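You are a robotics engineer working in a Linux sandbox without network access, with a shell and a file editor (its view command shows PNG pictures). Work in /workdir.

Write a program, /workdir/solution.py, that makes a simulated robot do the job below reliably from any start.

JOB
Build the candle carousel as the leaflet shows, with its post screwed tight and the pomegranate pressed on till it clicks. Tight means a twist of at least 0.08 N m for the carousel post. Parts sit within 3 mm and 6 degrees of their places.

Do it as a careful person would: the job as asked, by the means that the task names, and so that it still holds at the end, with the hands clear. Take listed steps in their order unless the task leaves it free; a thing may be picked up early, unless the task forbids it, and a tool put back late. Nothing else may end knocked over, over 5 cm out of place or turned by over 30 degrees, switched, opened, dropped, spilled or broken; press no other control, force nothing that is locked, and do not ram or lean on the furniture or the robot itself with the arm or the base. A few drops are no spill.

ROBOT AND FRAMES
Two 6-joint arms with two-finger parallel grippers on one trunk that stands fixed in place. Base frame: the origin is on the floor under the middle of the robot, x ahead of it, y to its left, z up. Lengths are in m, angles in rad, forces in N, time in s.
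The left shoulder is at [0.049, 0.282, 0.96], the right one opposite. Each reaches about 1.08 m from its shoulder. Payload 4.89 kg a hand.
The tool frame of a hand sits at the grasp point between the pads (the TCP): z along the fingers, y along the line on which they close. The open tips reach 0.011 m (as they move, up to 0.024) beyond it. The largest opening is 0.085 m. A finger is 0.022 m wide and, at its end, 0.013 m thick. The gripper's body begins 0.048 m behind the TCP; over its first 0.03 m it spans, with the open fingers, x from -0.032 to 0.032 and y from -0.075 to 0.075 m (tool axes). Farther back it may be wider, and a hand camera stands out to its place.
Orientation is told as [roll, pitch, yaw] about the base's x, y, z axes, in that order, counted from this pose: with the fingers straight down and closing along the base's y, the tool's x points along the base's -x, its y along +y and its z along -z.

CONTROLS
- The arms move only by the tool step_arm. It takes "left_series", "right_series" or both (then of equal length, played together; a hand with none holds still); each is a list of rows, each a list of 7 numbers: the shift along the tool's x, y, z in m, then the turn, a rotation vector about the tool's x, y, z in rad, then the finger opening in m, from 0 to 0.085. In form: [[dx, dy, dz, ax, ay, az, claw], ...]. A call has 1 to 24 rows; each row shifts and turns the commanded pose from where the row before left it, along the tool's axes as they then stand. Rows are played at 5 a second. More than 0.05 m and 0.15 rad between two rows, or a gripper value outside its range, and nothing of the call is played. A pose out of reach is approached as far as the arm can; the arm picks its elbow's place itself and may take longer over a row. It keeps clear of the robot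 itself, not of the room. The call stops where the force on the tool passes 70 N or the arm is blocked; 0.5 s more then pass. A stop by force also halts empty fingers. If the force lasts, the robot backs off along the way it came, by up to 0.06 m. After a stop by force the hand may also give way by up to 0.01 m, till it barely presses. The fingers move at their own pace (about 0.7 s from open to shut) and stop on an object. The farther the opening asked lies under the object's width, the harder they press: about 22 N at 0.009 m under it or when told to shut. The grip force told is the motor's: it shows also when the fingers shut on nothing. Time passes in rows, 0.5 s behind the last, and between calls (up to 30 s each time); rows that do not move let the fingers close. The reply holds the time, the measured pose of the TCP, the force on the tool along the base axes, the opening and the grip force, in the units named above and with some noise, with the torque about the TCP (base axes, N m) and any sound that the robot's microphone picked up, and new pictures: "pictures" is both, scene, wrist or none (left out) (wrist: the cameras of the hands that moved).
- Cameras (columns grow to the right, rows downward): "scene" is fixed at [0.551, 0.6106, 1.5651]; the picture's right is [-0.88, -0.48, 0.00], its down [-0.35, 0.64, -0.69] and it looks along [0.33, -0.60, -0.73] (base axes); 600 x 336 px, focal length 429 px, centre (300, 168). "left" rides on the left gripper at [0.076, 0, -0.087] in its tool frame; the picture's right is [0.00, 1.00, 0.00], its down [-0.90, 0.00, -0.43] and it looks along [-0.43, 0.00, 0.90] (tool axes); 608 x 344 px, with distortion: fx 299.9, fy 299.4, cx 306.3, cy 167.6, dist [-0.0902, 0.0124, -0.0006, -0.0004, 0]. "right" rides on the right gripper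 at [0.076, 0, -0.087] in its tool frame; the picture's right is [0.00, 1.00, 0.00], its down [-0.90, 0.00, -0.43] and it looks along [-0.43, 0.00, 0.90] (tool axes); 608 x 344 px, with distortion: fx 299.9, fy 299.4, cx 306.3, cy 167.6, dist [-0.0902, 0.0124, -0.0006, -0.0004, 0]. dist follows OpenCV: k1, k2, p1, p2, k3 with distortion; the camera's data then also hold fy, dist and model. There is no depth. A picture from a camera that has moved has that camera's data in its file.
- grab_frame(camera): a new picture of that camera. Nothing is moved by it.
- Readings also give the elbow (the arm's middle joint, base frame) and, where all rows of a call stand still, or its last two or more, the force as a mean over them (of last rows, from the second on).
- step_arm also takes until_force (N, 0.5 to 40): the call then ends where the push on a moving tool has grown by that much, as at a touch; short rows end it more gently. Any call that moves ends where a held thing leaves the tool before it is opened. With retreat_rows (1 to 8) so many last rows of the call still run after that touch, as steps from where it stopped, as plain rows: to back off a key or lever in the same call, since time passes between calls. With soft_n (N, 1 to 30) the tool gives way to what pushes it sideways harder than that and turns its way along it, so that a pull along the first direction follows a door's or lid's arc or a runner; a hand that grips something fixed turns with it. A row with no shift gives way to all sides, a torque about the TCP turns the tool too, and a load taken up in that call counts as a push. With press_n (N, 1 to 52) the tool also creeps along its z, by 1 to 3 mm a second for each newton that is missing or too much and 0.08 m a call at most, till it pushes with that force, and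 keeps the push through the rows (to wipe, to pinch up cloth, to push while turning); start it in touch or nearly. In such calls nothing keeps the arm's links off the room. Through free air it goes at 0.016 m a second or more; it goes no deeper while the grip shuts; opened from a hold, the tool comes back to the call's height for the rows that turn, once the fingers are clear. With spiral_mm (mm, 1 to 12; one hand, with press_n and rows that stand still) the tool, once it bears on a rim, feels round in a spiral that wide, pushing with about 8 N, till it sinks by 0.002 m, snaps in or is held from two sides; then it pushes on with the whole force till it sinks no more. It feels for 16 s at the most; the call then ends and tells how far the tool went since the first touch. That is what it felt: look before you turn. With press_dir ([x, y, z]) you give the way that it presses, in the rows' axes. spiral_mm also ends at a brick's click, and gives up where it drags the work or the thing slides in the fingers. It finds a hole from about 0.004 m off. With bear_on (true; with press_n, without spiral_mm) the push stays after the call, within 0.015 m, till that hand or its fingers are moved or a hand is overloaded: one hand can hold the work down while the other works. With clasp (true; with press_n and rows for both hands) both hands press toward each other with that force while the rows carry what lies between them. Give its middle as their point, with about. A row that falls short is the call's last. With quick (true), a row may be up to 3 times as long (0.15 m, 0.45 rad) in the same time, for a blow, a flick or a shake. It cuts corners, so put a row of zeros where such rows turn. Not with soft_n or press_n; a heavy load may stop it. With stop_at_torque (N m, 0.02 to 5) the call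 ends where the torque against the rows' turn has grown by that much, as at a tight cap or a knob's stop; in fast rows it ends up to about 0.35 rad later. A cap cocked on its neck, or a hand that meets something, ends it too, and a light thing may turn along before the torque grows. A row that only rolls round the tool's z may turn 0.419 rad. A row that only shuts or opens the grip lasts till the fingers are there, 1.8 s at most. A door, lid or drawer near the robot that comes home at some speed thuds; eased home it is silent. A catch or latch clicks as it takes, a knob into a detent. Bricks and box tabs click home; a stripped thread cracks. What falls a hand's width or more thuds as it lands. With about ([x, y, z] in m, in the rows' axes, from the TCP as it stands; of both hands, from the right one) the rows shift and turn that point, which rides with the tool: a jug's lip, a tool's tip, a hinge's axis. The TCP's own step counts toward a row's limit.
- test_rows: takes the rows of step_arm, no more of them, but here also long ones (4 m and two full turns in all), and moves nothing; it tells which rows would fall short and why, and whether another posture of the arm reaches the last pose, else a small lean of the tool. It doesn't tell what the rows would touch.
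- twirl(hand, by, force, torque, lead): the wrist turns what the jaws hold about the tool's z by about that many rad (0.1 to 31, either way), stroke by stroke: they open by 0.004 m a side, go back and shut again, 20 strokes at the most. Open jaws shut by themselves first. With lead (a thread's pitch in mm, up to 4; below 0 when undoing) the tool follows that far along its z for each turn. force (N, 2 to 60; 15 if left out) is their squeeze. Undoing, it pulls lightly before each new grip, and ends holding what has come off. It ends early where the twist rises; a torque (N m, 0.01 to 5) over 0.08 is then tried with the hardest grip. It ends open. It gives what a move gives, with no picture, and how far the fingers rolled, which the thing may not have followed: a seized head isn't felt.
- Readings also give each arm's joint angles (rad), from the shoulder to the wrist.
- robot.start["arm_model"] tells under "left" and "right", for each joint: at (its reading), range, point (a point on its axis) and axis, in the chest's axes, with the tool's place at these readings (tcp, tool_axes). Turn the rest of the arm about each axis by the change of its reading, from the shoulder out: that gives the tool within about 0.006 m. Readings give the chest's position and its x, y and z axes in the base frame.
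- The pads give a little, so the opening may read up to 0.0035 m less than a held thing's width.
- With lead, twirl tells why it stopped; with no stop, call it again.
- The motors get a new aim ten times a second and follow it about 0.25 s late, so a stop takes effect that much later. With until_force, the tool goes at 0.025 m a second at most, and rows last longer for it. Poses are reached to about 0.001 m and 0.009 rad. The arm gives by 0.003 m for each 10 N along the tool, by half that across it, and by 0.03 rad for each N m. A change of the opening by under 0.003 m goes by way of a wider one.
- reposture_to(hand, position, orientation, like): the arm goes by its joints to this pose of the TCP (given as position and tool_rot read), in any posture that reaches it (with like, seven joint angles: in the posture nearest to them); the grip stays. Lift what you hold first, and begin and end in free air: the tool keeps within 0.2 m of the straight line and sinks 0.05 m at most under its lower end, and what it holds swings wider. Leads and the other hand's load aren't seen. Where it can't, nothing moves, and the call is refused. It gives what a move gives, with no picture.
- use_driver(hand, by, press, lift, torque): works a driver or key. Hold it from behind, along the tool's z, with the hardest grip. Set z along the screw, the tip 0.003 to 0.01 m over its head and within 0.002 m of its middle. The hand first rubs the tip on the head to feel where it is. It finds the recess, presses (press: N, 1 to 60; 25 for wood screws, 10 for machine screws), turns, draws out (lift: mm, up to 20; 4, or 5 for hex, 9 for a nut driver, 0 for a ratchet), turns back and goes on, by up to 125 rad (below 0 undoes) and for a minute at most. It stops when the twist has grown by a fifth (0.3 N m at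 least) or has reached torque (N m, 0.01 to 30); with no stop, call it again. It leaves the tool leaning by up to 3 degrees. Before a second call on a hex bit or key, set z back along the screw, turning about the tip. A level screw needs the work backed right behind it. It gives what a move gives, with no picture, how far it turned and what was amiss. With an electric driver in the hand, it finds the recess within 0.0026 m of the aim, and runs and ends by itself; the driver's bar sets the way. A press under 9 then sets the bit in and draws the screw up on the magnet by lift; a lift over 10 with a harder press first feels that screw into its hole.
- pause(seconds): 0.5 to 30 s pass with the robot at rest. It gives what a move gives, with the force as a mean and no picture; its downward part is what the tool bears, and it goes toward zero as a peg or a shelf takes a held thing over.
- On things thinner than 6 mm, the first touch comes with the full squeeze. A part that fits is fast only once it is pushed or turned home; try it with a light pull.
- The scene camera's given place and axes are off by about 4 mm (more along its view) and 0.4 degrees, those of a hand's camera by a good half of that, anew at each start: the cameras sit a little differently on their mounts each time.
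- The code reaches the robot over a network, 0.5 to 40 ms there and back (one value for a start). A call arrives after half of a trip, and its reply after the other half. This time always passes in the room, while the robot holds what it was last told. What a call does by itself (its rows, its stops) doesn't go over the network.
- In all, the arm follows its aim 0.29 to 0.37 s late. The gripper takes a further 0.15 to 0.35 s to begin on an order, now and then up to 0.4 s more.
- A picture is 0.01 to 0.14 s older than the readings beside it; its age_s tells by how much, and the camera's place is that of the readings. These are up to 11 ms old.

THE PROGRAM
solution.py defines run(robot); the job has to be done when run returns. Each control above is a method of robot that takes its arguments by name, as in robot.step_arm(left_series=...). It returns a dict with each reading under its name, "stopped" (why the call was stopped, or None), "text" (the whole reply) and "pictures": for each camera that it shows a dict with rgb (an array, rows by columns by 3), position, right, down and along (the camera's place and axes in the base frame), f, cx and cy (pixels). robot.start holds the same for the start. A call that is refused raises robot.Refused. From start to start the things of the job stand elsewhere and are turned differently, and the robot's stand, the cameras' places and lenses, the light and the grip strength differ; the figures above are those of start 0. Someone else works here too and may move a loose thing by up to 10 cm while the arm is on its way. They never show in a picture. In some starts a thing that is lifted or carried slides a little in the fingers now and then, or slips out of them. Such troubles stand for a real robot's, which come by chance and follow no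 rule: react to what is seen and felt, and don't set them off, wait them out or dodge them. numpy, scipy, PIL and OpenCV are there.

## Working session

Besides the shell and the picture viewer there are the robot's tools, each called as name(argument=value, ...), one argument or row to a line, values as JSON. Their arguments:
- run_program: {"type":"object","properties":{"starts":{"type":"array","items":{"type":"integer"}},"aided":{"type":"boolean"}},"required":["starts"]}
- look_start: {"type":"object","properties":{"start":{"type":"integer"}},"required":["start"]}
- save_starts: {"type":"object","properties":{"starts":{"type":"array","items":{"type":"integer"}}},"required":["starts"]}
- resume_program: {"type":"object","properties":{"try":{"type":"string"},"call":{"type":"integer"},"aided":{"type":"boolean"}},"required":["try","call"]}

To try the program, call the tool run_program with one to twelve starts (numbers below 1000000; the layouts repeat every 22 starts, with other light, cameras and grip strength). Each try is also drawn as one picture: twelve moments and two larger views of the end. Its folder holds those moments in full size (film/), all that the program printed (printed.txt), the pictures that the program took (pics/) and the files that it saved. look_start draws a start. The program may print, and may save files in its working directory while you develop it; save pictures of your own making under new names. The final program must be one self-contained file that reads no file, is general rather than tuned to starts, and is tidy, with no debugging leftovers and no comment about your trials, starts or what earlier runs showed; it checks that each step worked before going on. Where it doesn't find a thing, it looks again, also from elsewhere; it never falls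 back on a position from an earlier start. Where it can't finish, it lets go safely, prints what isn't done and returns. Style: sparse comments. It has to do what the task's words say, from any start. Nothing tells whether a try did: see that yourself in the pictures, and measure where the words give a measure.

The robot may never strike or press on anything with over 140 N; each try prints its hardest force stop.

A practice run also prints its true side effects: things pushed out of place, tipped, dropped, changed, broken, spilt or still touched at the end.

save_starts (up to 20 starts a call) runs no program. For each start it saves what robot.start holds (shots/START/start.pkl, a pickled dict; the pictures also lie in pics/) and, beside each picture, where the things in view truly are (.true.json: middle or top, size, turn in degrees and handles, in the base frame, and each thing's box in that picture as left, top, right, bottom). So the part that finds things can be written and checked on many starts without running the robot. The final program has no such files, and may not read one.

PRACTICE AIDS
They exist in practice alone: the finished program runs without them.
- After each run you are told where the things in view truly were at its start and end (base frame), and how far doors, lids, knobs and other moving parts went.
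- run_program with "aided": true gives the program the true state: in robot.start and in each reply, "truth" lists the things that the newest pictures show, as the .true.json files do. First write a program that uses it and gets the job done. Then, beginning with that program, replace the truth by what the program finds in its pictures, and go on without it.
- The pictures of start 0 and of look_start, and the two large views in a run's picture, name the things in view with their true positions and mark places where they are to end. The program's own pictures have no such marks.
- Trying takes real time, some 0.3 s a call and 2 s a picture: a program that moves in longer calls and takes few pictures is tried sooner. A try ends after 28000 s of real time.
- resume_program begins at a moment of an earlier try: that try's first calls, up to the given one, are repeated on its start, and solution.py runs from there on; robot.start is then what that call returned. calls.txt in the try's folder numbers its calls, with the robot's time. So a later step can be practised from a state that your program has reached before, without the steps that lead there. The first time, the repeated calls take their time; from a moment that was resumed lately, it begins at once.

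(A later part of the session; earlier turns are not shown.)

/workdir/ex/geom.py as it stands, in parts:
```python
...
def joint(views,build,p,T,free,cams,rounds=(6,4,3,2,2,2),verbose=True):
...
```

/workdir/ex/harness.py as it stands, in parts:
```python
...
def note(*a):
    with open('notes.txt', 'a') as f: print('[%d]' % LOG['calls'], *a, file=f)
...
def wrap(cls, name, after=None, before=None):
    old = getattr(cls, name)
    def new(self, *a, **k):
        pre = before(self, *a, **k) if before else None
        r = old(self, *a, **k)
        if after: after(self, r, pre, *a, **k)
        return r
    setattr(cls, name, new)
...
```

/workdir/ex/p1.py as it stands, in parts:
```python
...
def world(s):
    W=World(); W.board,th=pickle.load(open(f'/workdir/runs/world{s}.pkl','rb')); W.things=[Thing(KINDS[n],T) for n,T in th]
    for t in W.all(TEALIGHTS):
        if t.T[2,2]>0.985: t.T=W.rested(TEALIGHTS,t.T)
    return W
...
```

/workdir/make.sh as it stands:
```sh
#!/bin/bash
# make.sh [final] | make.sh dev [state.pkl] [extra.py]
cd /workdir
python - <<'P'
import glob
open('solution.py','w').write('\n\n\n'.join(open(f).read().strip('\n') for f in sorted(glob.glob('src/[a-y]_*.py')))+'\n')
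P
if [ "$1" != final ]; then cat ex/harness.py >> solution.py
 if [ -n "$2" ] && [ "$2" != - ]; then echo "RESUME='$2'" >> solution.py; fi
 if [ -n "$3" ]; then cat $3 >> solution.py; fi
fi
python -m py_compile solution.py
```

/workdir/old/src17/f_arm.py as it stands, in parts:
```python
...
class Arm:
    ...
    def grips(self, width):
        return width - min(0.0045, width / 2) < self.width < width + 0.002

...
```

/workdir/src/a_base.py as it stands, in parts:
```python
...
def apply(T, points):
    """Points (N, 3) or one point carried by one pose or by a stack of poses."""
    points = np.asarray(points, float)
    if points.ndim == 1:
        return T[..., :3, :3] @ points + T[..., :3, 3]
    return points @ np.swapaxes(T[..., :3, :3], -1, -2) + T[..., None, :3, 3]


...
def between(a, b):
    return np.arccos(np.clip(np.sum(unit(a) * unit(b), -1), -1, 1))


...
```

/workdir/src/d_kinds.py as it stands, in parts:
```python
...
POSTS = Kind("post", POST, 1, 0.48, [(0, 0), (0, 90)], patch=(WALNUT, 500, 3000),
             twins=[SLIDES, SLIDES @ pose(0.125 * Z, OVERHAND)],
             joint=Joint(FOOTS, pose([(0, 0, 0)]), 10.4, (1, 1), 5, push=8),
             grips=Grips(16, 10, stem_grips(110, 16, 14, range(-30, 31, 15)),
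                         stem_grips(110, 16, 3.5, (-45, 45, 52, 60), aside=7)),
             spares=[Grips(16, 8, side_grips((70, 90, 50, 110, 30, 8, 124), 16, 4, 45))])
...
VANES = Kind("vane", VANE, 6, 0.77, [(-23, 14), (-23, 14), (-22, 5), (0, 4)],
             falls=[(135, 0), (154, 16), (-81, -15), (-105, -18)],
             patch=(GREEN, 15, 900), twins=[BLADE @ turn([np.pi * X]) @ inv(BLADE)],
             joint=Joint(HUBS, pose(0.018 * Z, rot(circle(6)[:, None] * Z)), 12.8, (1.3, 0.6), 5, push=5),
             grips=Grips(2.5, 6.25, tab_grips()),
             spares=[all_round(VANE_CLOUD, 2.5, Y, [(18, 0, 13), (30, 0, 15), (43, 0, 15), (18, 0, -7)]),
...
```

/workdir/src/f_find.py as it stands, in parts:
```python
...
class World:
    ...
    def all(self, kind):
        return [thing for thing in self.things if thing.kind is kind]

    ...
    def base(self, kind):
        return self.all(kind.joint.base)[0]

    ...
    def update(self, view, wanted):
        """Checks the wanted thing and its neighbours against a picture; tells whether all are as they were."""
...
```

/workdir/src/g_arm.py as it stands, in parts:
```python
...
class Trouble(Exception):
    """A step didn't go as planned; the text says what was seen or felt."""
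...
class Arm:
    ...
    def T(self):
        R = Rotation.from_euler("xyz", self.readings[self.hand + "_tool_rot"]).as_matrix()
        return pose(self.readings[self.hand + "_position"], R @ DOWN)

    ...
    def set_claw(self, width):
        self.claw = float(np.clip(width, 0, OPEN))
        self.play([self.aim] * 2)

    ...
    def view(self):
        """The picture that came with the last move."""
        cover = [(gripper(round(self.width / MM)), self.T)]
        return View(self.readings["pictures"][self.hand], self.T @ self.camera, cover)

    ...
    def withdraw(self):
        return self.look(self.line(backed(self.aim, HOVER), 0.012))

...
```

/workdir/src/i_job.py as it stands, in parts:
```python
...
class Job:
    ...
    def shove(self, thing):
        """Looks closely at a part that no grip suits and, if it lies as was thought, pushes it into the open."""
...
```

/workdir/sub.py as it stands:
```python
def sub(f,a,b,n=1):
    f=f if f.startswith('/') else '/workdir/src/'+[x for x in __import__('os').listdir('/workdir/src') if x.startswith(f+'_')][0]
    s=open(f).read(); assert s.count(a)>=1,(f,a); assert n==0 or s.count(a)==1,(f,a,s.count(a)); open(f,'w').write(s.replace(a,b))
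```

```bash
cd /workdir; awk -F'[][]' '$2>=250' runs/029_start100/notes.txt | cut -c1-190; echo; awk -F'[][]' '$2>=52 && $2<=72' runs/029_start106/notes.txt | cut -c1-190
```

```text
[252]   insert vane True calls 6 end mm [ 0.2 -0.2  0.2] deg [-0.1  0.1  0. ]
[254]   track hub True 0.84 n 34 mm [ 0.   0.6 -0.1] deg [-0.3  0.2  3.2]
[254]   sits vane True 0.89 n 259 mm [ 1.  -2.9 -0.3] deg [-1.3  0.7 -2.3]
[254] take pomegranate [ 0.847 -0.052  0.765] tilt 0 left set 0 grip 8 pitch 60 skew 0.0 lean 60
[256]   refit pomegranate True offset 0.4 tilt 0
[263]   load 0.64 0.70 0.62 0.63 mm [0. 0. 0.] deg [-0. -0. -0.]
[264]   load 0.68 0.89 0.63 0.71 mm [ 0.1 -0.   0.1] deg [-0.  0. -0.]
[264]   track hub False 0.82 n 17 mm [0. 0. 0.] deg [0. 0. 0.]
[264] PRINT the hub isn't seen where it was
[265]   load 0.66 0.63 0.64 0.65 mm [-0.  -0.  -0.1] deg [-0. -0. -0.]
[266]   load 0.63 0.74 0.59 0.61 mm [0. 0. 0.] deg [-0. -0. -0.]
[266]   track hub False 0.85 n 15 mm [0. 0. 0.] deg [0. 0. 0.]
[267]   track foot True 0.44 n 22 mm [-0.3  1.3 -0. ] deg [-0.  -0.  -0.4]
[267] PRINT the hub isn't seen where it was
[268]   load 0.64 0.63 0.63 0.63 mm [ 0.1 -0.   0.2] deg [-0. -0. -0.]
[269]   load 0.61 0.58 0.62 0.64 mm [-0.   0.  -0.1] deg [-0. -0.  0.]
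[269]   track hub True 0.86 n 21 mm [-0.1 -1.4 -0. ] deg [ 0.7 -0.2 -4.8]
[270]   load 0.73 0.73 0.70 0.69 mm [-0.  -0.1 -0. ] deg [-0. -0. -0.]
[276] heard: snap
[276]   insert pomegranate True calls 6 end mm [ 0.5 -0.4  0. ] deg [-0.3 -0.2  0.1]
[278]   track hub False 0.56 n 19 mm [0. 0. 0.] deg [0. 0. 0.]
[278]   sits pomegranate True 0.72 n 43 mm [-0.4  0.2 -0. ] deg [ 0.1 -0.4  0.1]
[279]   track hub False 0.70 n 16 mm [0. 0. 0.] deg [0. 0. 0.]
[279]   sits vane True 0.94 n 106 mm [-0.3  1.8 -0. ] deg [0.1 0.1 3.1]
[279]   track hub False 0.70 n 16 mm [0. 0. 0.] deg [0. 0. 0.]
[279]   sits vane True 0.86 n 169 mm [0.8 2.5 0.1] deg [-1.5 -0.5  3.1]
[279]   track hub False 0.70 n 16 mm [0. 0. 0.] deg [0. 0. 0.]
[279]   sits vane True 0.94 n 175 mm [-0.9  0.6  1.5] deg [-0.2  0.3  2.8]
[279]   track hub False 0.70 n 16 mm [0. 0. 0.] deg [0. 0. 0.]
[279]   sits vane True 0.92 n 110 mm [-0.1  2.7 -0.1] deg [-0.6  0.5  3. ]
[279]   track hub False 0.70 n 16 mm [0. 0. 0.] deg [0. 0. 0.]
[279]   sits vane True 0.90 n 140 mm [0.3 2.4 0. ] deg [-0.3  0.2  3.1]
[279]   sits tealight False 0.85 n 37 mm [ 1.1 -3.  -1.1] deg [ 2.7 -0.1 -0.9]
[279]   refit tealight True offset 4.0 tilt 0
[279] PRINT a tealight doesn't sit in its place
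[279] take tealight [ 0.693 -0.036  0.765] tilt 0 left set 0 grip 8 pitch 60 skew 0.0 lean 60
[280]   refit tealight True offset 2.1 tilt 0
[288]   load 0.93 0.14 0.88 0.88 mm [ 0.1 -0.2  0.1] deg [-0. -0. -0.]
[289]   load 0.93 0.22 0.93 0.94 mm [0.1 0.1 0.2] deg [-0.  0. -0.]
[289]   track foot True 0.65 n 145 mm [-0.1 -1.2  0. ] deg [0.  0.  0.8]
[290]   load 0.89 0.12 0.88 0.89 mm [-0.  0. -0.] deg [-0. -0. -0.]
[296]   insert tealight True calls 6 end mm [0.3 0.7 0.1] deg [-0.1 -0.1 -0.1]
[298]   sits tealight True 0.88 n 84 mm [-0.3  0.4 -0.1] deg [0.3 0.2 0.6]
[300]   track hub False 0.55 n 20 mm [0. 0. 0.] deg [0. 0. 0.]
[300]   sits vane True 0.93 n 108 mm [0.1 2.2 0.4] deg [0.5 0.6 2.4]
[300]   track hub False 0.55 n 20 mm [0. 0. 0.] deg [0. 0. 0.]
[300]   sits vane True 0.87 n 159 mm [-0.  1. -0.] deg [-1.5 -0.2  2.3]
[300]   track hub False 0.55 n 20 mm [0. 0. 0.] deg [0. 0. 0.]
[300]   sits vane True 0.93 n 176 mm [-1.1  1.2  1.2] deg [-0.3  0.2  2.2]
[300]   track hub False 0.55 n 20 mm [0. 0. 0.] deg [0. 0. 0.]
[300]   sits vane True 0.87 n 111 mm [0.9 2.  0.3] deg [-0.8  0.8  1.9]
[300]   track hub False 0.55 n 20 mm [0. 0. 0.] deg [0. 0. 0.]
[300]   sits vane True 0.91 n 139 mm [0.7 0.7 0.1] deg [-0.2  0.1  2.4]
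[300]   sits tealight True 0.89 n 35 mm [ 0.1 -1.4 -0.5] deg [ 2.  -0.5 -0.2]
[300]   track hub False 0.55 n 20 mm [0. 0. 0.] deg [0. 0. 0.]
[300]   sits pomegranate True 0.75 n 32 mm [-0.5  0.   0.2] deg [-0.3 -0.2 -0.8]
[300]   track hub False 0.55 n 20 mm [0. 0. 0.] deg [0. 0. 0.]
[300]   sits vane True 0.93 n 158 mm [-0.2  1.5 -0.1] deg [-0.5  1.1  2.5]
[301] PRINT The carousel is built.
[301] PRINT cpu 172 s, time 861.5

[53]   insert tealight True calls 4 end mm [0.2 0.4 0.1] deg [ 0.1 -0.3  0. ]
[55]   sits tealight True 0.87 n 86 mm [ 0.8 -0.2 -0.1] deg [ 0.7 -1.7 -1.8]
[55] take tealight [0.777 0.166 0.747] tilt 0 left set 0 grip 4 pitch 10 skew 0.0 lean 10
[56]   refit tealight True offset 1.3 tilt 0
[61] PRINT the fingers closed to 28.3 mm on a tealight
[61] take tealight [ 0.874 -0.045  0.747] tilt 0 left set 0 grip 2 pitch -10 skew 0.0 lean 10
[62]   refit tealight True offset 0.4 tilt 0
[68]   load 0.96 0.47 0.94 0.93 mm [-0.1 -0.   0. ] deg [ 0. -0. -0.]
[69]   load 0.96 0.94 0.97 0.97 mm [-0.  0.  0.] deg [ 0. -0. -0.]
[69]   track foot True 0.70 n 342 mm [0.2 0.  0. ] deg [ 0.  -0.   0.1]
[70]   load 0.93 0.09 0.94 0.93 mm [ 0. -0. -0.] deg [ 0.  0. -0.]
```

```bash
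cd /workdir/ex; cat show.py; cat stat.py; cat ../src/e_vision.py
```

```text
# show.py run:call[:kind[:size]] ...  overlays of the fits made at those calls
from dev import *
ims=[]
for a in sys.argv[1:]:
    p=a.split(':'); run,n=p[0],int(p[1]); v=getview(run,n)
    if len(p)==2:
        im=full(v,1.3)
        if os.path.exists(f'/workdir/runs/{run}/events.pkl'):
          for e in events(run):
            if e[0]==n: dots(im,v,KINDS[e[2]].shape,e[4][0],1.3,size=14)
        ims.append(im); continue
    e=[e for e in events(run) if e[0]==n and e[2].startswith(p[2])][-1]; size=int(p[3]) if len(p)>3 else 130
    ims.append(draw(v,KINDS[e[2]].shape,e[4][0],size,520/size))
mont(ims,'/workdir/v.png',2 if ims[0].shape[1]>600 else 3,labels=sys.argv[1:])
import re,glob,sys,collections,numpy as np
np.set_printoptions(precision=1,suppress=True,linewidth=200)
num=lambda s:[float(x) for x in s.split()]
ins=collections.defaultdict(list); sit=collections.defaultdict(list)
for pat in sys.argv[1:]:
  for f in sorted(glob.glob(f'/workdir/runs/{pat}*/notes.txt')):
    for l in open(f):
        m=re.search(r'insert (\w+) (\w+) calls (\d+) end mm \[(.*?)\]',l)
        if m: ins[m[1]].append((m[2]=='True',int(m[3]),*num(m[4])))
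        m=re.search(r'sits (\w+) (\w+) ([\d.]+) n (\d+) mm \[(.*?)\] deg \[(.*?)\]',l)
        if m: sit[m[1]].append((m[2]=='True',float(m[3]),int(m[4]),*num(m[5]),*num(m[6])))
for k,v in ins.items():
    v=np.array(v); ok=v[v[:,0]>0]; print('INSERT',k,len(ok),'/',len(v),'calls',np.percentile(ok[:,1],(50,75,90,100)),'lat',np.percentile(np.hypot(ok[:,2],ok[:,3]),(50,90,100)),'z',np.percentile(ok[:,4],(0,10,50,90,100)))
for k,v in sit.items():
    v=np.array(v); ok=v[v[:,0]>0]; print('SITS',k,len(ok),'/',len(v),'lat',np.percentile(np.hypot(ok[:,3],ok[:,4]),(50,90,97,100)),'z',np.percentile(ok[:,5],(0,10,50,90,100)),'tilt',np.percentile(np.hypot(ok[:,6],ok[:,7]),(50,90,100)))

# ---------------------------------------------------------------- pictures

EDGE_NOISE = 0.5
SWELL = 0.7


def ramp(v, low, high):
    return np.clip((v - low) / (high - low), 0, 1)


def colour_maps(rgb):
    """How well each pixel suits each colour class, from 0 to 1."""
    log = np.log(cv2.GaussianBlur(rgb, (0, 0), 0.6) + 4)
    a, b = log[..., 0] - log[..., 1], log[..., 1] - log[..., 2]
    light, warm = log.max(-1), a + b
    plain = ramp(np.abs(a), 0.2, 0.1) * ramp(np.abs(b), 0.24, 0.14)
    maps = np.ones((OTHER + 1,) + a.shape, np.float32)
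    maps[RED] = ramp(a - 1.2 * np.maximum(b, 0), 0.17, 0.42) * ramp(a, 0.22, 0.4)
    maps[GREEN] = ramp(-a, 0.08, 0.25) * ramp(b, -0.02, 0.12)
    maps[WHITE] = ramp(np.abs(a), 0.22, 0.1) * ramp(b, 0.33, 0.2) * ramp(b, -0.06, 0.02) * ramp(light, 4.0, 4.5)
    maps[BRASS] = ramp(b - np.clip(a, 0.05, 0.26), 0.13, 0.28) * ramp(a, -0.12, -0.02)
    maps[WOOD] = ramp(warm, 0.13, 0.27) * ramp(a, 0.0, 0.08) * ramp(b, 0.03, 0.12) * ramp(a - b, 0.3, 0.15)
    maps[WALNUT] = ramp(a, 0.14, 0.26) * ramp(b, 0.03, 0.15) * ramp(a - b, 0.42, 0.25) * ramp(light, 5.05, 4.75)
    maps[METAL] = plain
    maps[MIRROR] = maps[TIN] = 1 - np.maximum(maps[RED], maps[GREEN])
    maps[MAT] = ramp(warm, 0.16, 0.06) * ramp(warm, -0.35, -0.25) * ramp(np.abs(a), 0.22, 0.14) * ramp(light, 3.9, 4.4)
    around = cv2.morphologyEx(light, cv2.MORPH_CLOSE, np.ones((13, 13), np.uint8))
    maps[DARK] = ramp(around - light, 0.1, 0.35)
    maps[BLACK] = ramp(light, 4.8, 4.3)
    return maps


class View:
    """A picture with its camera; `cover` lists (shape, pose) of what may stand in front."""

    def __init__(self, picture, T, cover=()):
        self.rgb = np.asarray(picture["rgb"], np.float32)
        self.T = T
        self.focal = np.array([picture["f"], picture.get("fy", picture["f"])])
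        self.middle = np.array([picture["cx"], picture["cy"]]) + PIXEL
        self.lens = np.array(picture.get("dist", np.zeros(5)), float)
        self.size = np.array(self.rgb.shape[1::-1])
        self.maps = colour_maps(self.rgb)
        self.cover = []
        self.block(*cover)

    def block(self, *cover):
        self.cover += cover
        pixels = np.stack(np.meshgrid(*(np.arange(2, n, 4) for n in self.size)), -1)
        hidden = self.covered(self.rays(pixels.reshape(-1, 2)), np.full(pixels.size // 2, np.inf))
        hidden = cv2.dilate(hidden.reshape(pixels.shape[:2]).astype(np.uint8), np.ones((3, 3), np.uint8))
        self.clear = cv2.resize(hidden, tuple(self.size), interpolation=cv2.INTER_NEAREST) == 0

    @property
    def eye(self):
        return self.T[:3, 3]

    def distort(self, q):
        k1, k2, p1, p2, k3 = self.lens
        x, y = q[..., 0], q[..., 1]
        r = np.minimum(x * x + y * y, 2.5)
        return np.stack([x * k + 2 * p1 * x * y + p2 * (r + 2 * x * x),
                         y * k + p1 * (r + 2 * y * y) + 2 * p2 * x * y], -1)

    def project(self, points):
        q = (points - self.eye) @ self.T[:3, :3]
        return self.distort(np.clip(q[..., :2] / np.maximum(q[..., 2:], 1e-4), -3, 3)) * self.focal + self.middle

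    def rays(self, pixels):
        goal = (np.asarray(pixels, float) - self.middle) / self.focal
        q = goal.copy()
        for _ in range(6):
            q += goal - self.distort(q)
        return unit(np.concatenate([q, np.ones(q.shape[:-1] + (1,))], -1)) @ self.T[:3, :3].T

    def onto(self, pixels, height):
        rays = self.rays(pixels)
        return self.eye + rays * (height - self.eye[2]) / np.minimum(rays[..., 2:], -1e-3)

    def inside(self, pixels, margin=0):
        return ((pixels >= margin) & (pixels <= self.size - 1 - margin)).all(-1)

    def sample(self, pixels):
        flat = pixels.reshape(-1, 2).T[::-1]
        planes = [map_coordinates(self.rgb[..., c], flat, order=1, mode="nearest") for c in range(3)]
        return np.stack(planes, -1).reshape(pixels.shape[:-1] + (3,))

    def cell(self, pixels):
        u, v = np.moveaxis(np.clip(pixels + 0.5, 0, self.size - 1).astype(int), -1, 0)
        return v, u

    def shows(self, pixels):
        return self.inside(pixels) & self.clear[self.cell(pixels)]

    def suits(self, colour, pixels):
        return self.maps[(colour, *self.cell(pixels))]

    def cast(self, shape, T, rays):
        return shape.cast(apply(inv(T), self.eye), rays @ T[:3, :3])

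    def covered(self, rays, distance, cover=()):
        hidden = np.zeros(len(rays), bool)
        for shape, T in [*self.cover, *cover]:
            to = apply(T, shape.centre) - self.eye
            near = ~hidden & (np.linalg.norm(np.cross(rays, to), axis=1) < shape.radius)
            if near.any():
                hidden[near] = self.cast(shape, T, rays[near])[0] < distance[near]
        return hidden


def match_edges(view, shape, T, reach, cover=(), swell=0.0, step=4.0):
    """Pairs the visible edges of a shape with the edges found within `reach` pixels of them."""
    origin = apply(inv(T), view.eye)
    ends, t = shape.outline(origin, step * np.linalg.norm(origin - shape.centre) / view.focal[0])
    a, b = shape.corners[ends[:, 0]], shape.corners[ends[:, 1]]
    points = a + t * (b - a)
    at = view.project(apply(T, points))
    along = view.project(apply(T, points + 1e-4 * unit(b - a))) - at
    distance = np.linalg.norm(points - origin, axis=1)
    keep = view.inside(at, 3) & (np.linalg.norm(along, axis=1) * distance > 2.5e-5 * view.focal[0])
    ends, t, points, at, along, distance = (v[keep] for v in (ends, t, points, at, unit(along), distance))
    if not len(at):
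        return None
    normal = along[:, ::-1] * (1, -1)
    probes = view.rays(at[:, None] + normal[:, None] * np.array([-2, -0.15, 0.15, 2])[:, None]).reshape(-1, 3)
    depth, colour = (v.reshape(-1, 4) for v in view.cast(shape, T, probes))
    colour[colour == MIRROR] = NONE
    beyond = depth[:, 1:3] - distance[:, None]
    keep = (beyond.max(1) > -3 * MM) & (np.abs(beyond).min(1) < 10 * MM)
    keep &= (colour[:, 0] == colour[:, 1]) & (colour[:, 2] == colour[:, 3]) & (colour != OTHER).all(1)
    keep &= (colour[:, 1] != colour[:, 2])
    keep &= ~view.covered(probes, np.repeat(distance, 4), cover).reshape(-1, 4).any(1)
    if keep.sum() < 3:
        return None
    ends, t, points, at, along, normal, colour = (v[keep] for v in (ends, t, points, at, along, normal, colour))

    outward = 1.0 * (colour[:, 2] == NONE) - (colour[:, 1] == NONE)
    at = at + normal * outward[:, None] * swell
    offsets = np.arange(-reach - 2, reach + 2.1, 0.5)
    line = at[:, None] + normal[:, None] * offsets[:, None]
    profile = sum(view.sample(line + k * along[:, None]) for k in (-1, 0, 1)) / 3
    change = np.linalg.norm(profile[:, 6:-2] - profile[:, 2:-6], axis=-1)
    one, other = colour[:, 1:2], colour[:, 2:3]
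    score = change / (change + 12)
    for own, facing, beside in ((one, other, line[:, :-8]), (other, one, line[:, 8:])):
        fits = np.where(own == NONE, 1 - 0.7 * view.suits(facing, beside), view.suits(own, beside))
        score = score * (0.1 + 0.9 * fits)
    peak = (change >= np.roll(change, 1, 1)) & (change >= np.roll(change, -1, 1))
    peak[:, [0, -1]] = False
    offsets = offsets[4:-4]
    best = np.clip((peak * score * np.exp(-0.5 * (offsets / reach) ** 2)).argmax(1), 1, len(offsets) - 2)
    every = np.arange(len(at))
    left, top, right = (change[every, best + k] for k in (-1, 0, 1))
    shift = offsets[best] + 0.5 * np.clip((right - left) / np.maximum(2 * (2 * top - left - right), 1e-3), -1, 1)
    return dict(view=view, ends=ends, t=t, points=points, normal=normal, found=at + normal * shift[:, None],
                weight=(peak * score)[every, best], outward=outward)


def misfit(match, points):
    return ((match["view"].project(points) - match["found"]) * match["normal"]).sum(-1)


def spread(shift, tilt, axes=np.eye(3)):
    """Covariance of a pose from its standard deviations along and about some axes."""
    R = np.kron(np.eye(2), axes)
    return R @ np.diag(np.r_[np.ones(3) * shift, np.ones(3) * tilt] ** 2) @ R.T


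def fit(shape, T, views, cover, doubt, reaches=(6, 4, 2.5, 2, 2)):
    """Lays a shape's edges on those in the pictures; gives the pose and the share and number of points found.

    Blur and reflections let a silhouette swell or shrink, so that is fitted too."""
    anchor, prior, swell = T, np.linalg.inv(block_diag(doubt, SWELL ** 2)), 0.0
    for reach in reaches:
        matches = [m for m in (match_edges(view, shape, T, reach, cover, swell) for view in views) if m]
        if not matches:
            return T, 0.0, 0
        centre = apply(T, shape.centre)
        r, J = [], []
        for m in matches:
            points = apply(T, m["points"])
            error = misfit(m, points)
            slope = np.stack([misfit(m, points + 1e-5 * e) - error for e in (X, Y, Z)], 1) / 1e-5
            r.append(error + swell * m["outward"])
            J.append(np.c_[slope, np.cross(points - centre, slope), m["outward"]])
        r, J, weight = np.concatenate(r), np.vstack(J), np.concatenate([m["weight"] for m in matches])
        off = np.r_[centre - apply(anchor, shape.centre), rotvec(T[:3, :3] @ anchor[:3, :3].T), swell]
        step = np.zeros(7)
        for _ in range(5):
            w = weight / (1 + ((r + J @ step) / (reach / 4)) ** 2) / EDGE_NOISE ** 2
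            step = -np.linalg.solve((J.T * w) @ J + prior, (J.T * w) @ r + prior @ off)
        T, swell = nudge(T, centre, step[:6]), swell + step[6]
    likely = 0.5 + 0.5 * MM * views[0].focal[0] / min(np.linalg.norm(view.eye - centre) for view in views)
    found = ramp(weight, 0.08, 0.3) * ramp(np.abs(r + J @ step), 1.2, 0.5) * ramp(abs(swell), 2 * likely, likely)
    return T, found.sum() / (len(found) + 2), found.sum()
```

```bash
cd /workdir; grep -n "count > " old/src23/f_find.py; grep -H "track" runs/02[1-9]*/notes.txt | awk '{for(i=1;i<=NF;i++) if($i=="n"){ if($(i+1)<26 && $(i-2)=="True") print}}' | cut -c6-170 | head -70
```

```text
332:        seen = share > 0.7 * base.kind.par and count > 25
021_start12/notes.txt:[223]   track hub True 0.77 n 25 mm [-0.2 -0.4 -0. ] deg [ 0.5 -0.2 -0.1]
022_start20/notes.txt:[239]   track hub True 0.84 n 25 mm [-0.3  0.5 -0.2] deg [-0.6  0.2  0. ]
023_start47/notes.txt:[273]   track foot True 0.52 n 25 mm [-1.4 -0.9 -0. ] deg [ 0.   0.  -1.1]
023_start48/notes.txt:[275]   track hub True 0.84 n 25 mm [-0.3 -0.4 -0. ] deg [ 0.3  0.  -4.6]
023_start48/notes.txt:[275]   track hub True 0.91 n 25 mm [-0.1  0.1 -0. ] deg [ 0.2  0.2 -4.5]
023_start48/notes.txt:[275]   track hub True 0.91 n 25 mm [-0.1  0.1 -0. ] deg [ 0.2  0.2 -4.5]
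023_start48/notes.txt:[275]   track hub True 0.91 n 25 mm [-0.1  0.1 -0. ] deg [ 0.2  0.2 -4.5]
023_start49/notes.txt:[257]   track hub True 0.87 n 25 mm [ 0.3  0.  -0.5] deg [-0.2  0.5 -0.3]
027_start3/notes.txt:[366]   track hub True 0.87 n 25 mm [ 0.6  0.4 -0.3] deg [-0.3  0.   0.5]
027_start3/notes.txt:[509]   track foot True 0.54 n 24 mm [-0.5  0.   0. ] deg [ 0.  -0.  -0.3]
027_start3/notes.txt:[512]   track foot True 0.51 n 24 mm [0.5 0.4 0. ] deg [ 0.  -0.   0.1]
027_start3/notes.txt:[527]   track hub True 0.73 n 21 mm [ 0.9 -0.5  0.3] deg [-0.2  0.7 -4.8]
027_start3/notes.txt:[535]   track hub True 0.83 n 22 mm [-0.3  0.1 -0.3] deg [ 0.1 -0.   1. ]
027_start3/notes.txt:[535]   track hub True 0.83 n 21 mm [ 0.1  0.1 -0. ] deg [-0.   0.1  0.8]
027_start3/notes.txt:[535]   track hub True 0.81 n 21 mm [ 0.2 -0.  -0. ] deg [-0.5 -0.2 -4.7]
027_start3/notes.txt:[535]   track hub True 0.87 n 23 mm [-0.3 -0.1 -0. ] deg [0.5 0.1 5.3]
029_start100/notes.txt:[235]   track hub True 0.64 n 25 mm [-0.9 -0.1 -0.6] deg [0.6 0.1 3.5]
029_start100/notes.txt:[267]   track foot True 0.44 n 22 mm [-0.3  1.3 -0. ] deg [-0.  -0.  -0.4]
029_start100/notes.txt:[269]   track hub True 0.86 n 21 mm [-0.1 -1.4 -0. ] deg [ 0.7 -0.2 -4.8]
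029_start107/notes.txt:[270]   track hub True 0.73 n 24 mm [0.2 0.4 0. ] deg [ 0.2  0.5 -6.6]
029_start108/notes.txt:[206]   track hub True 0.85 n 25 mm [ 0.4  0.  -0.1] deg [-0.4 -0.  -0.5]
029_start108/notes.txt:[261]   track hub True 0.79 n 22 mm [-0.1 -0.1 -0. ] deg [-0.2 -0.3  4.3]
029_start108/notes.txt:[261]   track hub True 0.79 n 22 mm [-0.1 -0.1 -0. ] deg [-0.1 -0.3  4.3]
029_start108/notes.txt:[261]   track hub True 0.79 n 22 mm [-0.1 -0.1 -0. ] deg [-0.1 -0.3  4.3]
029_start109/notes.txt:[281]   track hub True 0.82 n 23 mm [ 0.1 -0.5 -0.5] deg [-0.   0.2  0.5]
029_start110/notes.txt:[244]   track hub True 0.88 n 20 mm [-0.  -0.  -0.3] deg [-0.2 -0.4  0.9]
029_start111/notes.txt:[259]   track hub True 0.88 n 21 mm [-0.2 -0.4 -0. ] deg [ 0.2  0.4 -0.9]
029_start111/notes.txt:[259]   track hub True 0.90 n 22 mm [-0.1  0.   0. ] deg [ 0.  -0.1 -0.2]
029_start111/notes.txt:[259]   track hub True 0.84 n 23 mm [ 0.2 -0.   0. ] deg [-0.1  0.  -4.6]
029_start111/notes.txt:[259]   track hub True 0.88 n 24 mm [0.1 0.  0. ] deg [ 0.   0.1 -4.1]
029_start112/notes.txt:[213]   track hub True 0.82 n 21 mm [ 0.8  0.6 -0.6] deg [-0.4  0.1  0.6]
029_start112/notes.txt:[239]   track hub True 0.87 n 22 mm [ 0.1 -0.7 -0.1] deg [ 0.2 -0.1 -0.6]
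029_start113/notes.txt:[204]   track hub True 0.80 n 25 mm [ 0.6 -0.  -0.5] deg [-0.  -0.5  2. ]
029_start113/notes.txt:[275]   track hub True 0.84 n 23 mm [-0.1 -0.1  0. ] deg [0.  0.1 1.4]
029_start113/notes.txt:[275]   track hub True 0.85 n 22 mm [0. 0. 0.] deg [ 0.  -0.   0.9]
029_start113/notes.txt:[275]   track hub True 0.86 n 21 mm [-0. -0. -0.] deg [-0.1  0.  -0.7]
029_start113/notes.txt:[275]   track hub True 0.85 n 22 mm [0. 0. 0.] deg [ 0.1 -0.   0.9]
029_start113/notes.txt:[275]   track hub True 0.86 n 21 mm [-0. -0. -0.] deg [-0.1  0.  -0.7]
029_start113/notes.txt:[275]   track hub True 0.86 n 22 mm [-0.  0.  0.] deg [ 0.1 -0.   1. ]
029_start113/notes.txt:[275]   track hub True 0.85 n 20 mm [-0. -0. -0.] deg [-0.1  0.  -1. ]
029_start114/notes.txt:[260]   track hub True 0.79 n 21 mm [ 0.5  0.2 -0.1] deg [-0.1 -0.7 -1. ]
```

```bash
cd /workdir; grep -H "sits.*False" runs/02[1239]*/notes.txt | cut -c6-170 | head -60; python ex/stat.py 029; grep -n "^5[5-9] \|^6[01] " runs/029_start106/moves.txt | cut -c1-220
```

```text
023_start54/notes.txt:[374]   sits tealight False 0.63 n 13 mm [-5.   3.5 -0.1] deg [-1.7  0.2  0.3]
023_start54/notes.txt:[448]   sits vane False 0.90 n 154 mm [4.2 3.5 4.2] deg [-2.  -0.2  4.1]
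023_start54/notes.txt:[449]   sits vane False 0.24 n 58 mm [ 1.4  2.1 -0.9] deg [-9.5  0.7  4.7]
029_start100/notes.txt:[279]   sits tealight False 0.85 n 37 mm [ 1.1 -3.  -1.1] deg [ 2.7 -0.1 -0.9]
INSERT post 10 / 10 calls [6. 6. 6. 6.] lat [0.6 1.1 1.1] z [3.9 3.9 4.1 4.2 4.6]
INSERT tealight 41 / 41 calls [ 6.  6.  6. 12.] lat [0.6 1.  1.4] z [-0.5 -0.2  0.1  0.8  2. ]
INSERT hub 10 / 10 calls [ 6.   6.   6.5 11. ] lat [0.3 0.8 2.3] z [-1.2 -0.8 -0.2  0.   0.1]
INSERT vane 60 / 60 calls [ 6.  6.  6. 30.] lat [0.4 1.  1.3] z [-1.5 -1.2 -0.6  0.2  1.7]
INSERT pomegranate 10 / 10 calls [6.  6.  6.3 9. ] lat [0.4 1.3 2.2] z [-0.5 -0.5 -0.2  0.1  0.1]
SITS post 20 / 20 lat [0.6 1.1 1.8 2.5] z [-1.4 -1.   0.1  0.3  0.8] tilt [0.2 0.6 0.9]
SITS tealight 46 / 47 lat [0.5 1.  1.2 1.4] z [-0.7 -0.5 -0.1  0.7  0.9] tilt [1.2 4.8 7.1]
SITS hub 10 / 10 lat [0.6 1.  1.4 1.6] z [-0.9 -0.9 -0.6 -0.3 -0.1] tilt [0.6 0.7 0.9]
SITS vane 125 / 125 lat [1.6 3.1 3.7 4.5] z [-2.5 -1.2 -0.2  0.6  1.5] tilt [1.2 2.6 6.6]
SITS pomegranate 20 / 20 lat [0.4 1.  2.4 2.9] z [-2.  -1.  -0.1  0.2  0.6] tilt [0.5 1.4 2.8]
55:55 step_arm left 7 {'pictures': 'wrist'} t 268.7 [0.7801, 0.0667, 0.8409] F [-0.6, 0.3, -0.2] w 0.0446 
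56:56 step_arm left 15 {'pictures': 'wrist'} t 274.2 [0.7798, 0.1536, 0.8228] F [-0.6, 0.5, -1.0] w 0.0525 
57:57 step_arm left 5 {'until_force': 4} t 276.4 [0.7786, 0.1574, 0.7977] F [-1.4, 0.2, 0.3] w 0.0525 
58:58 step_arm left 9 {'until_force': 3} t 278.9 [0.7779, 0.1625, 0.7693] F [-0.3, -0.6, -0.1] w 0.0525 
59:59 step_arm left 2 {} t 280.4 [0.7779, 0.1625, 0.7693] F [-0.5, -0.9, -0.3] w 0.0283 
60:60 step_arm left 2 {} t 282.1 [0.7779, 0.1625, 0.7693] F [0.3, 0.3, 0.1] w 0.0525 
61:61 step_arm left 7 {'pictures': 'wrist'} t 284.2 [0.7798, 0.1526, 0.8222] F [0.5, 0.8, 0.8] w 0.0525 
```

```bash
cd /workdir; grep -v "load\|track\|sits\|insert" runs/029_start106/notes.txt | cut -c1-150 | head -40; cd ex; timeout 60 python show.py 029_start106:56 029_start106:61 && echo ok
```

```text
[10] take post [0.895 0.03  0.817] tilt 0 left set 0 grip 1 pitch -15 skew 0.0 lean 15
[11]   refit post True offset 0.4 tilt 0
[37] take tealight [ 0.698 -0.089  0.747] tilt 0 left set 0 grip 4 pitch 10 skew 0.0 lean 10
[38]   refit tealight True offset 0.2 tilt 0
[55] take tealight [0.777 0.166 0.747] tilt 0 left set 0 grip 4 pitch 10 skew 0.0 lean 10
[56]   refit tealight True offset 1.3 tilt 0
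[61] PRINT the fingers closed to 28.3 mm on a tealight
[61] take tealight [ 0.874 -0.045  0.747] tilt 0 left set 0 grip 2 pitch -10 skew 0.0 lean 10
[62]   refit tealight True offset 0.4 tilt 0
[75] take tealight [ 0.709 -0.264  0.747] tilt 0 left set 0 grip 1 pitch -20 skew 0.0 lean 20
[76]   refit tealight True offset 0.2 tilt 0
[94] take tealight [0.777 0.165 0.747] tilt 0 left set 0 grip 2 pitch -10 skew 0.0 lean 10
[95]   refit tealight False offset 0.0 tilt 0
[95]   found tealight [0.836 0.091 0.747] tilt 0 merit 1.04
[95] take tealight [0.836 0.091 0.747] tilt 0 left set 0 grip 4 pitch 10 skew 0.0 lean 10
[96]   refit tealight True offset 1.0 tilt 0
[110] take hub [0.892 0.102 0.748] tilt 0 left set 0 grip 1 pitch -15 skew 0.0 lean 15
[111]   refit hub True offset 0.4 tilt 0
[126] take vane [0.653 0.162 0.748] tilt 28 left set 0 grip 44 pitch 15 skew 0.0 lean 24
[127]   refit vane True offset 1.1 tilt 28
[141] take vane [ 0.648 -0.177  0.749] tilt 6 right set 0 grip 44 pitch 15 skew 0.0 lean 19
[144]   refit vane True offset 1.8 tilt 4
[161] take vane [ 0.861 -0.167  0.748] tilt 28 right set 0 grip 37 pitch 0 skew 0.2 lean 18
[163]   refit vane True offset 2.1 tilt 27
[182] take vane [0.745 0.343 0.749] tilt 27 left set 0 grip 36 pitch 0 skew 0.0 lean 27
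[184]   refit vane True offset 1.8 tilt 27
[201] take vane [ 0.99  -0.239  0.74 ] tilt 27 right set 0 grip 36 pitch 0 skew 0.0 lean 27
[203]   refit vane True offset 1.7 tilt 28
[222] take vane [0.971 0.357 0.742] tilt 37 left set 3 grip 8 pitch 0 skew 0.0 lean 10
[224]   refit vane True offset 1.6 tilt 36
[231] lay_down vane
[235]   refit vane True offset 10.9 tilt 26
[235] take vane [0.696 0.291 0.748] tilt 26 left set 0 grip 36 pitch 0 skew 0.0 lean 26
[236]   refit vane True offset 1.9 tilt 28
[252] take pomegranate [ 0.83  -0.268  0.765] tilt 0 right set 0 grip 4 pitch 0 skew 0.0 lean 0
[254]   refit pomegranate True offset 0.3 tilt 0
[268] heard: snap
[272] PRINT The carousel is built.
[272] PRINT cpu 141 s, time 814.5
ok
```

View /workdir/v.png

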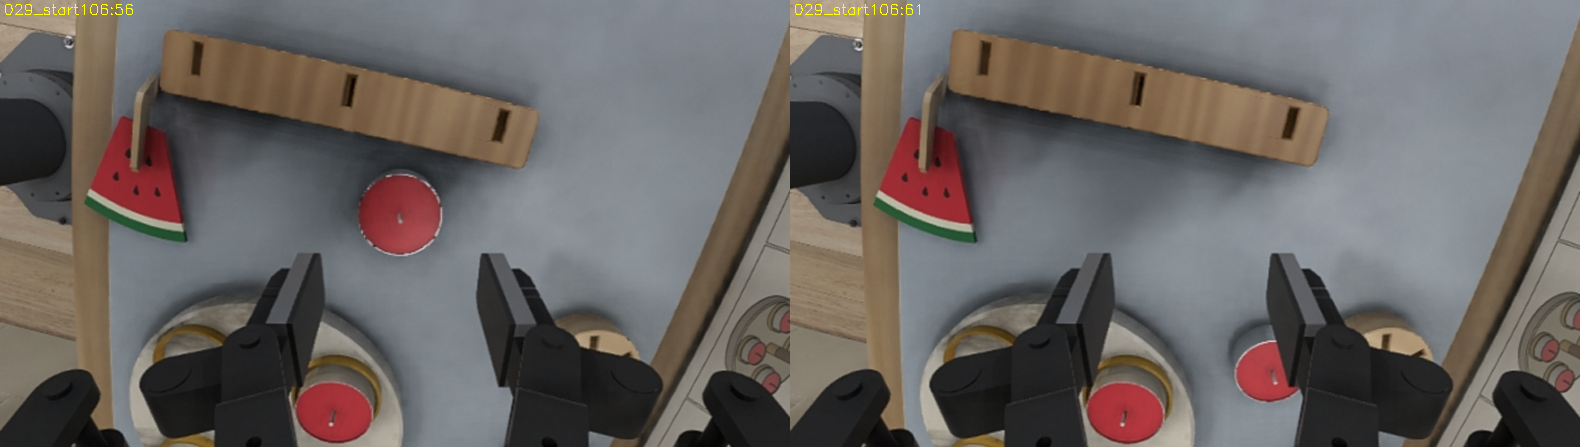

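```bash
cd /workdir; python - <<'E'
from sub import sub
sub('i','''            arm.withdraw()
            raise Trouble(f"the fingers met something on their way to a {name}")''','''            self.world.update(arm.withdraw(), thing)
            raise Trouble(f"the fingers met something on their way to a {name}")''')
sub('i','''            arm.set_claw(grips.opening)
            arm.withdraw()
            raise Trouble(f"the fingers closed''','''            arm.set_claw(grips.opening)
            self.world.update(arm.withdraw(), thing)
            raise Trouble(f"the fingers closed''')
sub('f','''        seen = share > 0.7 * base.kind.par and count > 20
''','''        seen = min(share / base.kind.par, 1) > max(0.7, 14 / (count + 1e-9))
''')
sub('f','''        near = np.linalg.norm(apply(T, centre) - apply(seat, centre)) < thing.kind.joint.slack
''','''        slack = thing.kind.joint.slack * max(1, np.linalg.norm(thing.centre - view.eye) / 0.2)
        near = np.linalg.norm(apply(T, centre) - apply(seat, centre)) < slack
''')
E
grep -n "seen = min" -B3 -A4 src/f_find.py
```

```text
347-        else:
348-            start, doubt = base.seated() if base.base else base.T, LEVEL
349-        T, share, count = fit(base.shape, start, views, self.cover(base), doubt, (7, 5, 3, 2, 2))
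350:        seen = min(share / base.kind.par, 1) > max(0.7, 14 / (count + 1e-9))
351-        if seen:
352-            self.move(base, T)
353-        return seen
354-
```

```bash
cd /workdir; python - <<'E'
from sub import sub
sub('f','''        seen = min(share / base.kind.par, 1) > max(0.7, 14 / (count + 1e-9))
''','''        quality = min(share / base.kind.par, 1)
        seen = quality > 0.7 and quality * count > 14
''')
E
cat ex/drop.py; cat runs/023_start54/printed.txt | head -20
```

```text
# practice only: lets go of parts on their way, to exercise the picking up afterwards
PATIENCE = 60
DROP = dict(rng=None, at=None, count=collections.Counter())
QUOTA = {'post': 2, 'tealight': 2, 'hub': 2, 'vane': 4, 'pomegranate': 3}
def _arm_drop(space, rows, pre):
    arm = space.arm; name = arm.held.kind.name
    if DROP['rng'] is None: DROP['rng'] = np.random.default_rng(int(1e7 * abs(arm.camera[0, 3])))
    rng = DROP['rng']; DROP['at'] = None
    if arm.grips is arm.held.kind.grips and DROP['count'][name] < QUOTA[name] and rng.uniform() < 0.75 and not arm.world.inward(arm.held.centre, 0.06).any():
        DROP['at'], DROP['arm'] = int(rng.integers(2, 15)), arm
wrap(Space, 'lift', after=_arm_drop)
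_get = Spy.__getattr__
def _getattr(s, name):
    call = _get(s, name)
    def dropping(**k):
        arm = DROP.get('arm'); key = arm and arm.hand + '_series'
        if DROP['at'] is None or key not in k: return call(**k)
        if 'until_force' in k or not arm.held: DROP['at'] = None; return call(**k)
        rows, at = k[key], DROP['at']
        if at >= len(rows): DROP['at'] -= len(rows); return call(**k)
        DROP['at'] = None; DROP['count'][arm.held.kind.name] += 1
        r = call(**{key: rows[:at] + [r[:6] + [min(arm.grips.width + 0.012, OPEN)] for r in rows[at:at + 3]]})
        note('LET GO', arm.held.kind.name, r[arm.hand + '_position'])
        r = dict(call(**{key: [[0.0] * 6 + [rows[0][6]]] * 3})); r['stopped'] = 'the held thing left the tool'
        return r
    return dropping if name == 'step_arm' else call
Spy.__getattr__ = _getattr
wrap(World, 'claim', after=lambda w, r, pre, t: r and note('claimed', t.kind.name))
wrap(Job, 'shove', before=lambda j, t: note('SHOVE', t.kind.name, t.centre, 'tilt %.0f' % np.degrees(between(t.T[:3, 2], Z))))
wrap(World, 'admit', before=lambda w, t: len(w.things), after=lambda w, r, pre, t: len(w.things) > pre and sum(DROP['count'].values()) and DROP.update(found=t))
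_fetch = Job.fetch
def _fetch2(job, kind):
    t = DROP.pop('found', None)
    if t in job.world.things and t.kind is kind and DROP['rng'].uniform() < FORCE_SHOVE: return job.shove(t)
    return _fetch(job, kind)
Job.fetch = _fetch2
FORCE_SHOVE = 0.5
[81] the foot isn't seen where it was
[284] the hub isn't seen where it was
[296] the hub isn't seen where it was
[315] the hub isn't seen where it was
[329] the hub isn't seen where it was
[332] the hub isn't seen where it was
[345] the hub isn't seen where it was
[374] a tealight doesn't sit in its place
[384] the fingers closed to 44.2 mm on a tealight
[390] the fingers closed to 44.0 mm on a tealight
[396] the fingers closed to 44.4 mm on a tealight
[405] the fingers closed to 44.9 mm on a tealight
[411] the fingers closed to 44.8 mm on a tealight
[436] the tealight isn't seen where the fingers should hold it
[451] The carousel is built.
[451] cpu 387 s, time 1413.8
```

```bash
cd /workdir; awk -F'[][]' '$2>=270' runs/023_start54/notes.txt | grep -v "load" | cut -c1-150 | head -90; ls -d runs/*start54*
```

```text
[271]   insert vane True calls 9 end mm [0.2 1.2 1. ] deg [-0.   0.1 -0.1]
[273]   track hub True 0.72 n 29 mm [-1.1 -0.9 -1.3] deg [-0.1  0.3  3.6]
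[273]   sits vane True 0.93 n 274 mm [ 1.7 -1.9  1.9] deg [-0.4 -0.2 -2. ]
[273] take vane [ 0.707 -0.301  0.746] tilt 25 right set 0 grip 36 pitch 0 skew 0.0 lean 25
[275]   refit vane True offset 6.7 tilt 24
[275] take vane [ 0.703 -0.299  0.742] tilt 24 right set 0 grip 37 pitch 0 skew 0.2 lean 13
[276]   refit vane True offset 2.2 tilt 24
[276]   refit pomegranate True offset 3.7 tilt 0
[284]   track hub False 0.57 n 69 mm [0. 0. 0.] deg [0. 0. 0.]
[284] PRINT the hub isn't seen where it was
[286]   track hub False 0.52 n 66 mm [0. 0. 0.] deg [0. 0. 0.]
[287]   track foot False 0.56 n 22 mm [0. 0. 0.] deg [0. 0. 0.]
[287] look_around ['foot'] 1
[296]   found foot [0.722 0.029 0.751] tilt 0 merit 0.76
[296] PRINT the hub isn't seen where it was
[299]   track hub False 0.48 n 70 mm [0. 0. 0.] deg [0. 0. 0.]
[300]   track foot False 0.26 n 11 mm [0. 0. 0.] deg [0. 0. 0.]
[300] look_around ['foot'] 1
[315] PRINT the hub isn't seen where it was
[318]   track hub False 0.45 n 65 mm [0. 0. 0.] deg [0. 0. 0.]
[319]   track foot False 0.32 n 15 mm [0. 0. 0.] deg [0. 0. 0.]
[319] look_around ['foot'] 1
[329] PRINT the hub isn't seen where it was
[331]   track hub False 0.19 n 30 mm [0. 0. 0.] deg [0. 0. 0.]
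[332]   track foot True 0.58 n 28 mm [8.8 7.  0. ] deg [ 0.   0.  -0.1]
[332] PRINT the hub isn't seen where it was
[332] lay_down vane
[336]   refit vane True offset 21.5 tilt 27
[336] take vane [ 0.699 -0.265  0.748] tilt 27 right set 0 grip 37 pitch 0 skew 0.2 lean 17
[337]   refit vane True offset 1.3 tilt 27
[345]   track hub False 0.57 n 89 mm [0. 0. 0.] deg [0. 0. 0.]
[345] PRINT the hub isn't seen where it was
[347]   track hub True 0.59 n 104 mm [-0.1 -2.7  1.2] deg [-0.1  0.2  1.1]
[357]   insert vane True calls 9 end mm [0.8 0.9 1. ] deg [0.1 0.1 0. ]
[359]   track hub False 0.62 n 25 mm [0. 0. 0.] deg [0. 0. 0.]
[359]   sits vane True 0.95 n 264 mm [0.4 1.3 0.3] deg [-0.7  1.   0.2]
[359] take pomegranate [ 0.867 -0.273  0.763] tilt 0 right set 0 grip 4 pitch 0 skew 0.0 lean 0
[360]   refit pomegranate True offset 2.8 tilt 0
[367]   track hub True 0.60 n 71 mm [ 1.8  0.1 -0.8] deg [1.2 0.1 4.1]
[371] heard: snap
[371]   insert pomegranate True calls 3 end mm [-1.1 -0.1  2.1] deg [ 0.3  0.2 -0.1]
[373]   track hub True 0.87 n 39 mm [ 1.  -0.2 -0.4] deg [-1.4 -0.1 -5.3]
[373]   sits pomegranate True 0.84 n 40 mm [ 0.9 -0.2 -0.2] deg [0.5 0.7 1.3]
[374]   track hub False 0.78 n 19 mm [0. 0. 0.] deg [0. 0. 0.]
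[374]   sits vane True 0.90 n 116 mm [-0.4  2.6  0.9] deg [-2.3  1.   3.3]
[374]   track hub False 0.78 n 19 mm [0. 0. 0.] deg [0. 0. 0.]
[374]   sits vane True 0.94 n 111 mm [1.3 0.9 1.2] deg [-0.5 -0.7  3.6]
[374]   track hub False 0.78 n 19 mm [0. 0. 0.] deg [0. 0. 0.]
[374]   sits vane True 0.92 n 144 mm [1.2 1.2 3.8] deg [0.6 0.2 2.1]
[374]   track hub False 0.78 n 19 mm [0. 0. 0.] deg [0. 0. 0.]
[374]   sits vane True 0.96 n 133 mm [0.9 1.3 3.2] deg [ 0.7 -1.1  3.1]
[374]   track hub False 0.78 n 19 mm [0. 0. 0.] deg [0. 0. 0.]
[374]   sits vane True 0.94 n 159 mm [-0.3  3.1 -0.1] deg [0.1 1.  3.2]
[374]   track hub False 0.78 n 19 mm [0. 0. 0.] deg [0. 0. 0.]
[374]   sits vane True 0.88 n 156 mm [1.1 3.8 2. ] deg [-1.5  0.1  3.6]
[374]   track hub False 0.78 n 19 mm [0. 0. 0.] deg [0. 0. 0.]
[374]   sits pomegranate True 0.84 n 30 mm [-0.8  1.4  0.6] deg [ 0.4 -0.2  1.2]
[374]   sits tealight False 0.63 n 13 mm [-5.   3.5 -0.1] deg [-1.7  0.2  0.3]
[374]   refit tealight False offset 0.0 tilt 0
[374] PRINT a tealight doesn't sit in its place
[374] look_around ['tealight'] 1
[375]   found tealight [ 0.695 -0.006  0.763] tilt 0 merit 0.96
[375] take tealight [ 0.695 -0.006  0.763] tilt 0 left set 0 grip 8 pitch 60 skew 0.0 lean 60
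[378]   refit tealight True offset 1.4 tilt 0
[384] PRINT the fingers closed to 44.2 mm on a tealight
[384] take tealight [ 0.694 -0.005  0.763] tilt 0 left set 0 grip 8 pitch 60 skew 0.0 lean 60
[385]   refit tealight True offset 0.1 tilt 0
[390] PRINT the fingers closed to 44.0 mm on a tealight
[390] take tealight [ 0.694 -0.005  0.763] tilt 0 left set 0 grip 8 pitch 60 skew 0.0 lean 60
[391]   refit tealight True offset 0.1 tilt 0
[396] PRINT the fingers closed to 44.4 mm on a tealight
[396] take tealight [ 0.694 -0.005  0.763] tilt 0 right set 0 grip 8 pitch 60 skew 0.0 lean 60
[400]   refit tealight True offset 0.6 tilt 0
[405] PRINT the fingers closed to 44.9 mm on a tealight
[405] take tealight [ 0.694 -0.005  0.763] tilt 0 right set 0 grip 8 pitch 60 skew 0.0 lean 60
[406]   refit tealight True offset 0.7 tilt 0
[411] PRINT the fingers closed to 44.8 mm on a tealight
[411] take tealight [ 0.693 -0.004  0.763] tilt 0 right set 1 grip 0 pitch -60 skew 0.0 lean 60
[413]   refit tealight True offset 22.2 tilt 0
[413] take tealight [0.699 0.017 0.763] tilt 0 right set 1 grip 0 pitch -60 skew 0.0 lean 60
[414]   refit tealight True offset 5.3 tilt 0
[414] take tealight [0.698 0.012 0.763] tilt 0 right set 1 grip 0 pitch -60 skew 0.0 lean 60
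[415]   refit tealight True offset 1.0 tilt 0
[420] lay_down tealight
[424]   refit tealight True offset 13.6 tilt 0
[424] take tealight [ 0.693 -0.263  0.745] tilt 0 left set 0 grip 8 pitch 60 skew 0.0 lean 60
[426]   refit tealight False offset 0.0 tilt 0
[426]   found tealight [ 0.679 -0.264  0.745] tilt 0 merit 1.04
[426] take tealight [ 0.679 -0.264  0.745] tilt 0 left set 0 grip 8 pitch 60 skew 0.0 lean 60
[427]   refit tealight True offset 0.4 tilt 0
runs/023_start54
```

```bash
cd /workdir; diff <(sed -n '/def calibrate/,$p' old/src23/g_arm.py) <(sed -n '/def calibrate/,$p' src/g_arm.py); cat > ex/drop2.py <<'E'
# practice only: a push before the first pick of some parts
PATIENCE = 14
SH = collections.Counter()
wrap(Job, 'shove', before=lambda j, t: note('SHOVE', t.kind.name, t.centre, 'tilt %.0f' % np.degrees(between(t.T[:3, 2], Z))))
_fetch = Job.fetch
def _fetch2(job, kind):
    loose = [t for t in job.world.all(kind) if not t.base and not (kind is VANES and t.T[2, 2] > 0.98)]
    if kind is not POSTS and loose and SH[kind] < (3 if kind is VANES else 1):
        SH[kind] += 1
        return job.shove(loose[SH[kind] % len(loose)])
    return _fetch(job, kind)
Job.fetch = _fetch2
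E
./make.sh dev - ex/drop2.py
```

```text
3c3
<         bare = [copy.copy(view) for view in views]
---
>         bare, fits = [copy.copy(view) for view in views], []
6,7c6,11
<         T, share, _ = fit(gripper(85.2, 5.1), np.eye(4), bare, (), spread(0.003, 0.003), (14, 10, 6, 3, 2, 2))
<         if share > 0.6:
---
>         for shift in (CAMERA[:3, 3] - self.camera[:3, 3], *RNG.normal(0, 0.0035, (30, 3))):
>             fits.append(fit(gripper(85.2, 5.1), pose(shift), bare, (), spread(0.005, 0.003), (14, 10, 6, 3, 2, 2)))
>             if fits[-1][1] > 0.85:
>                 break
>         T, share, _ = max(fits, key=itemgetter(1))
>         if share > 0.7:
```

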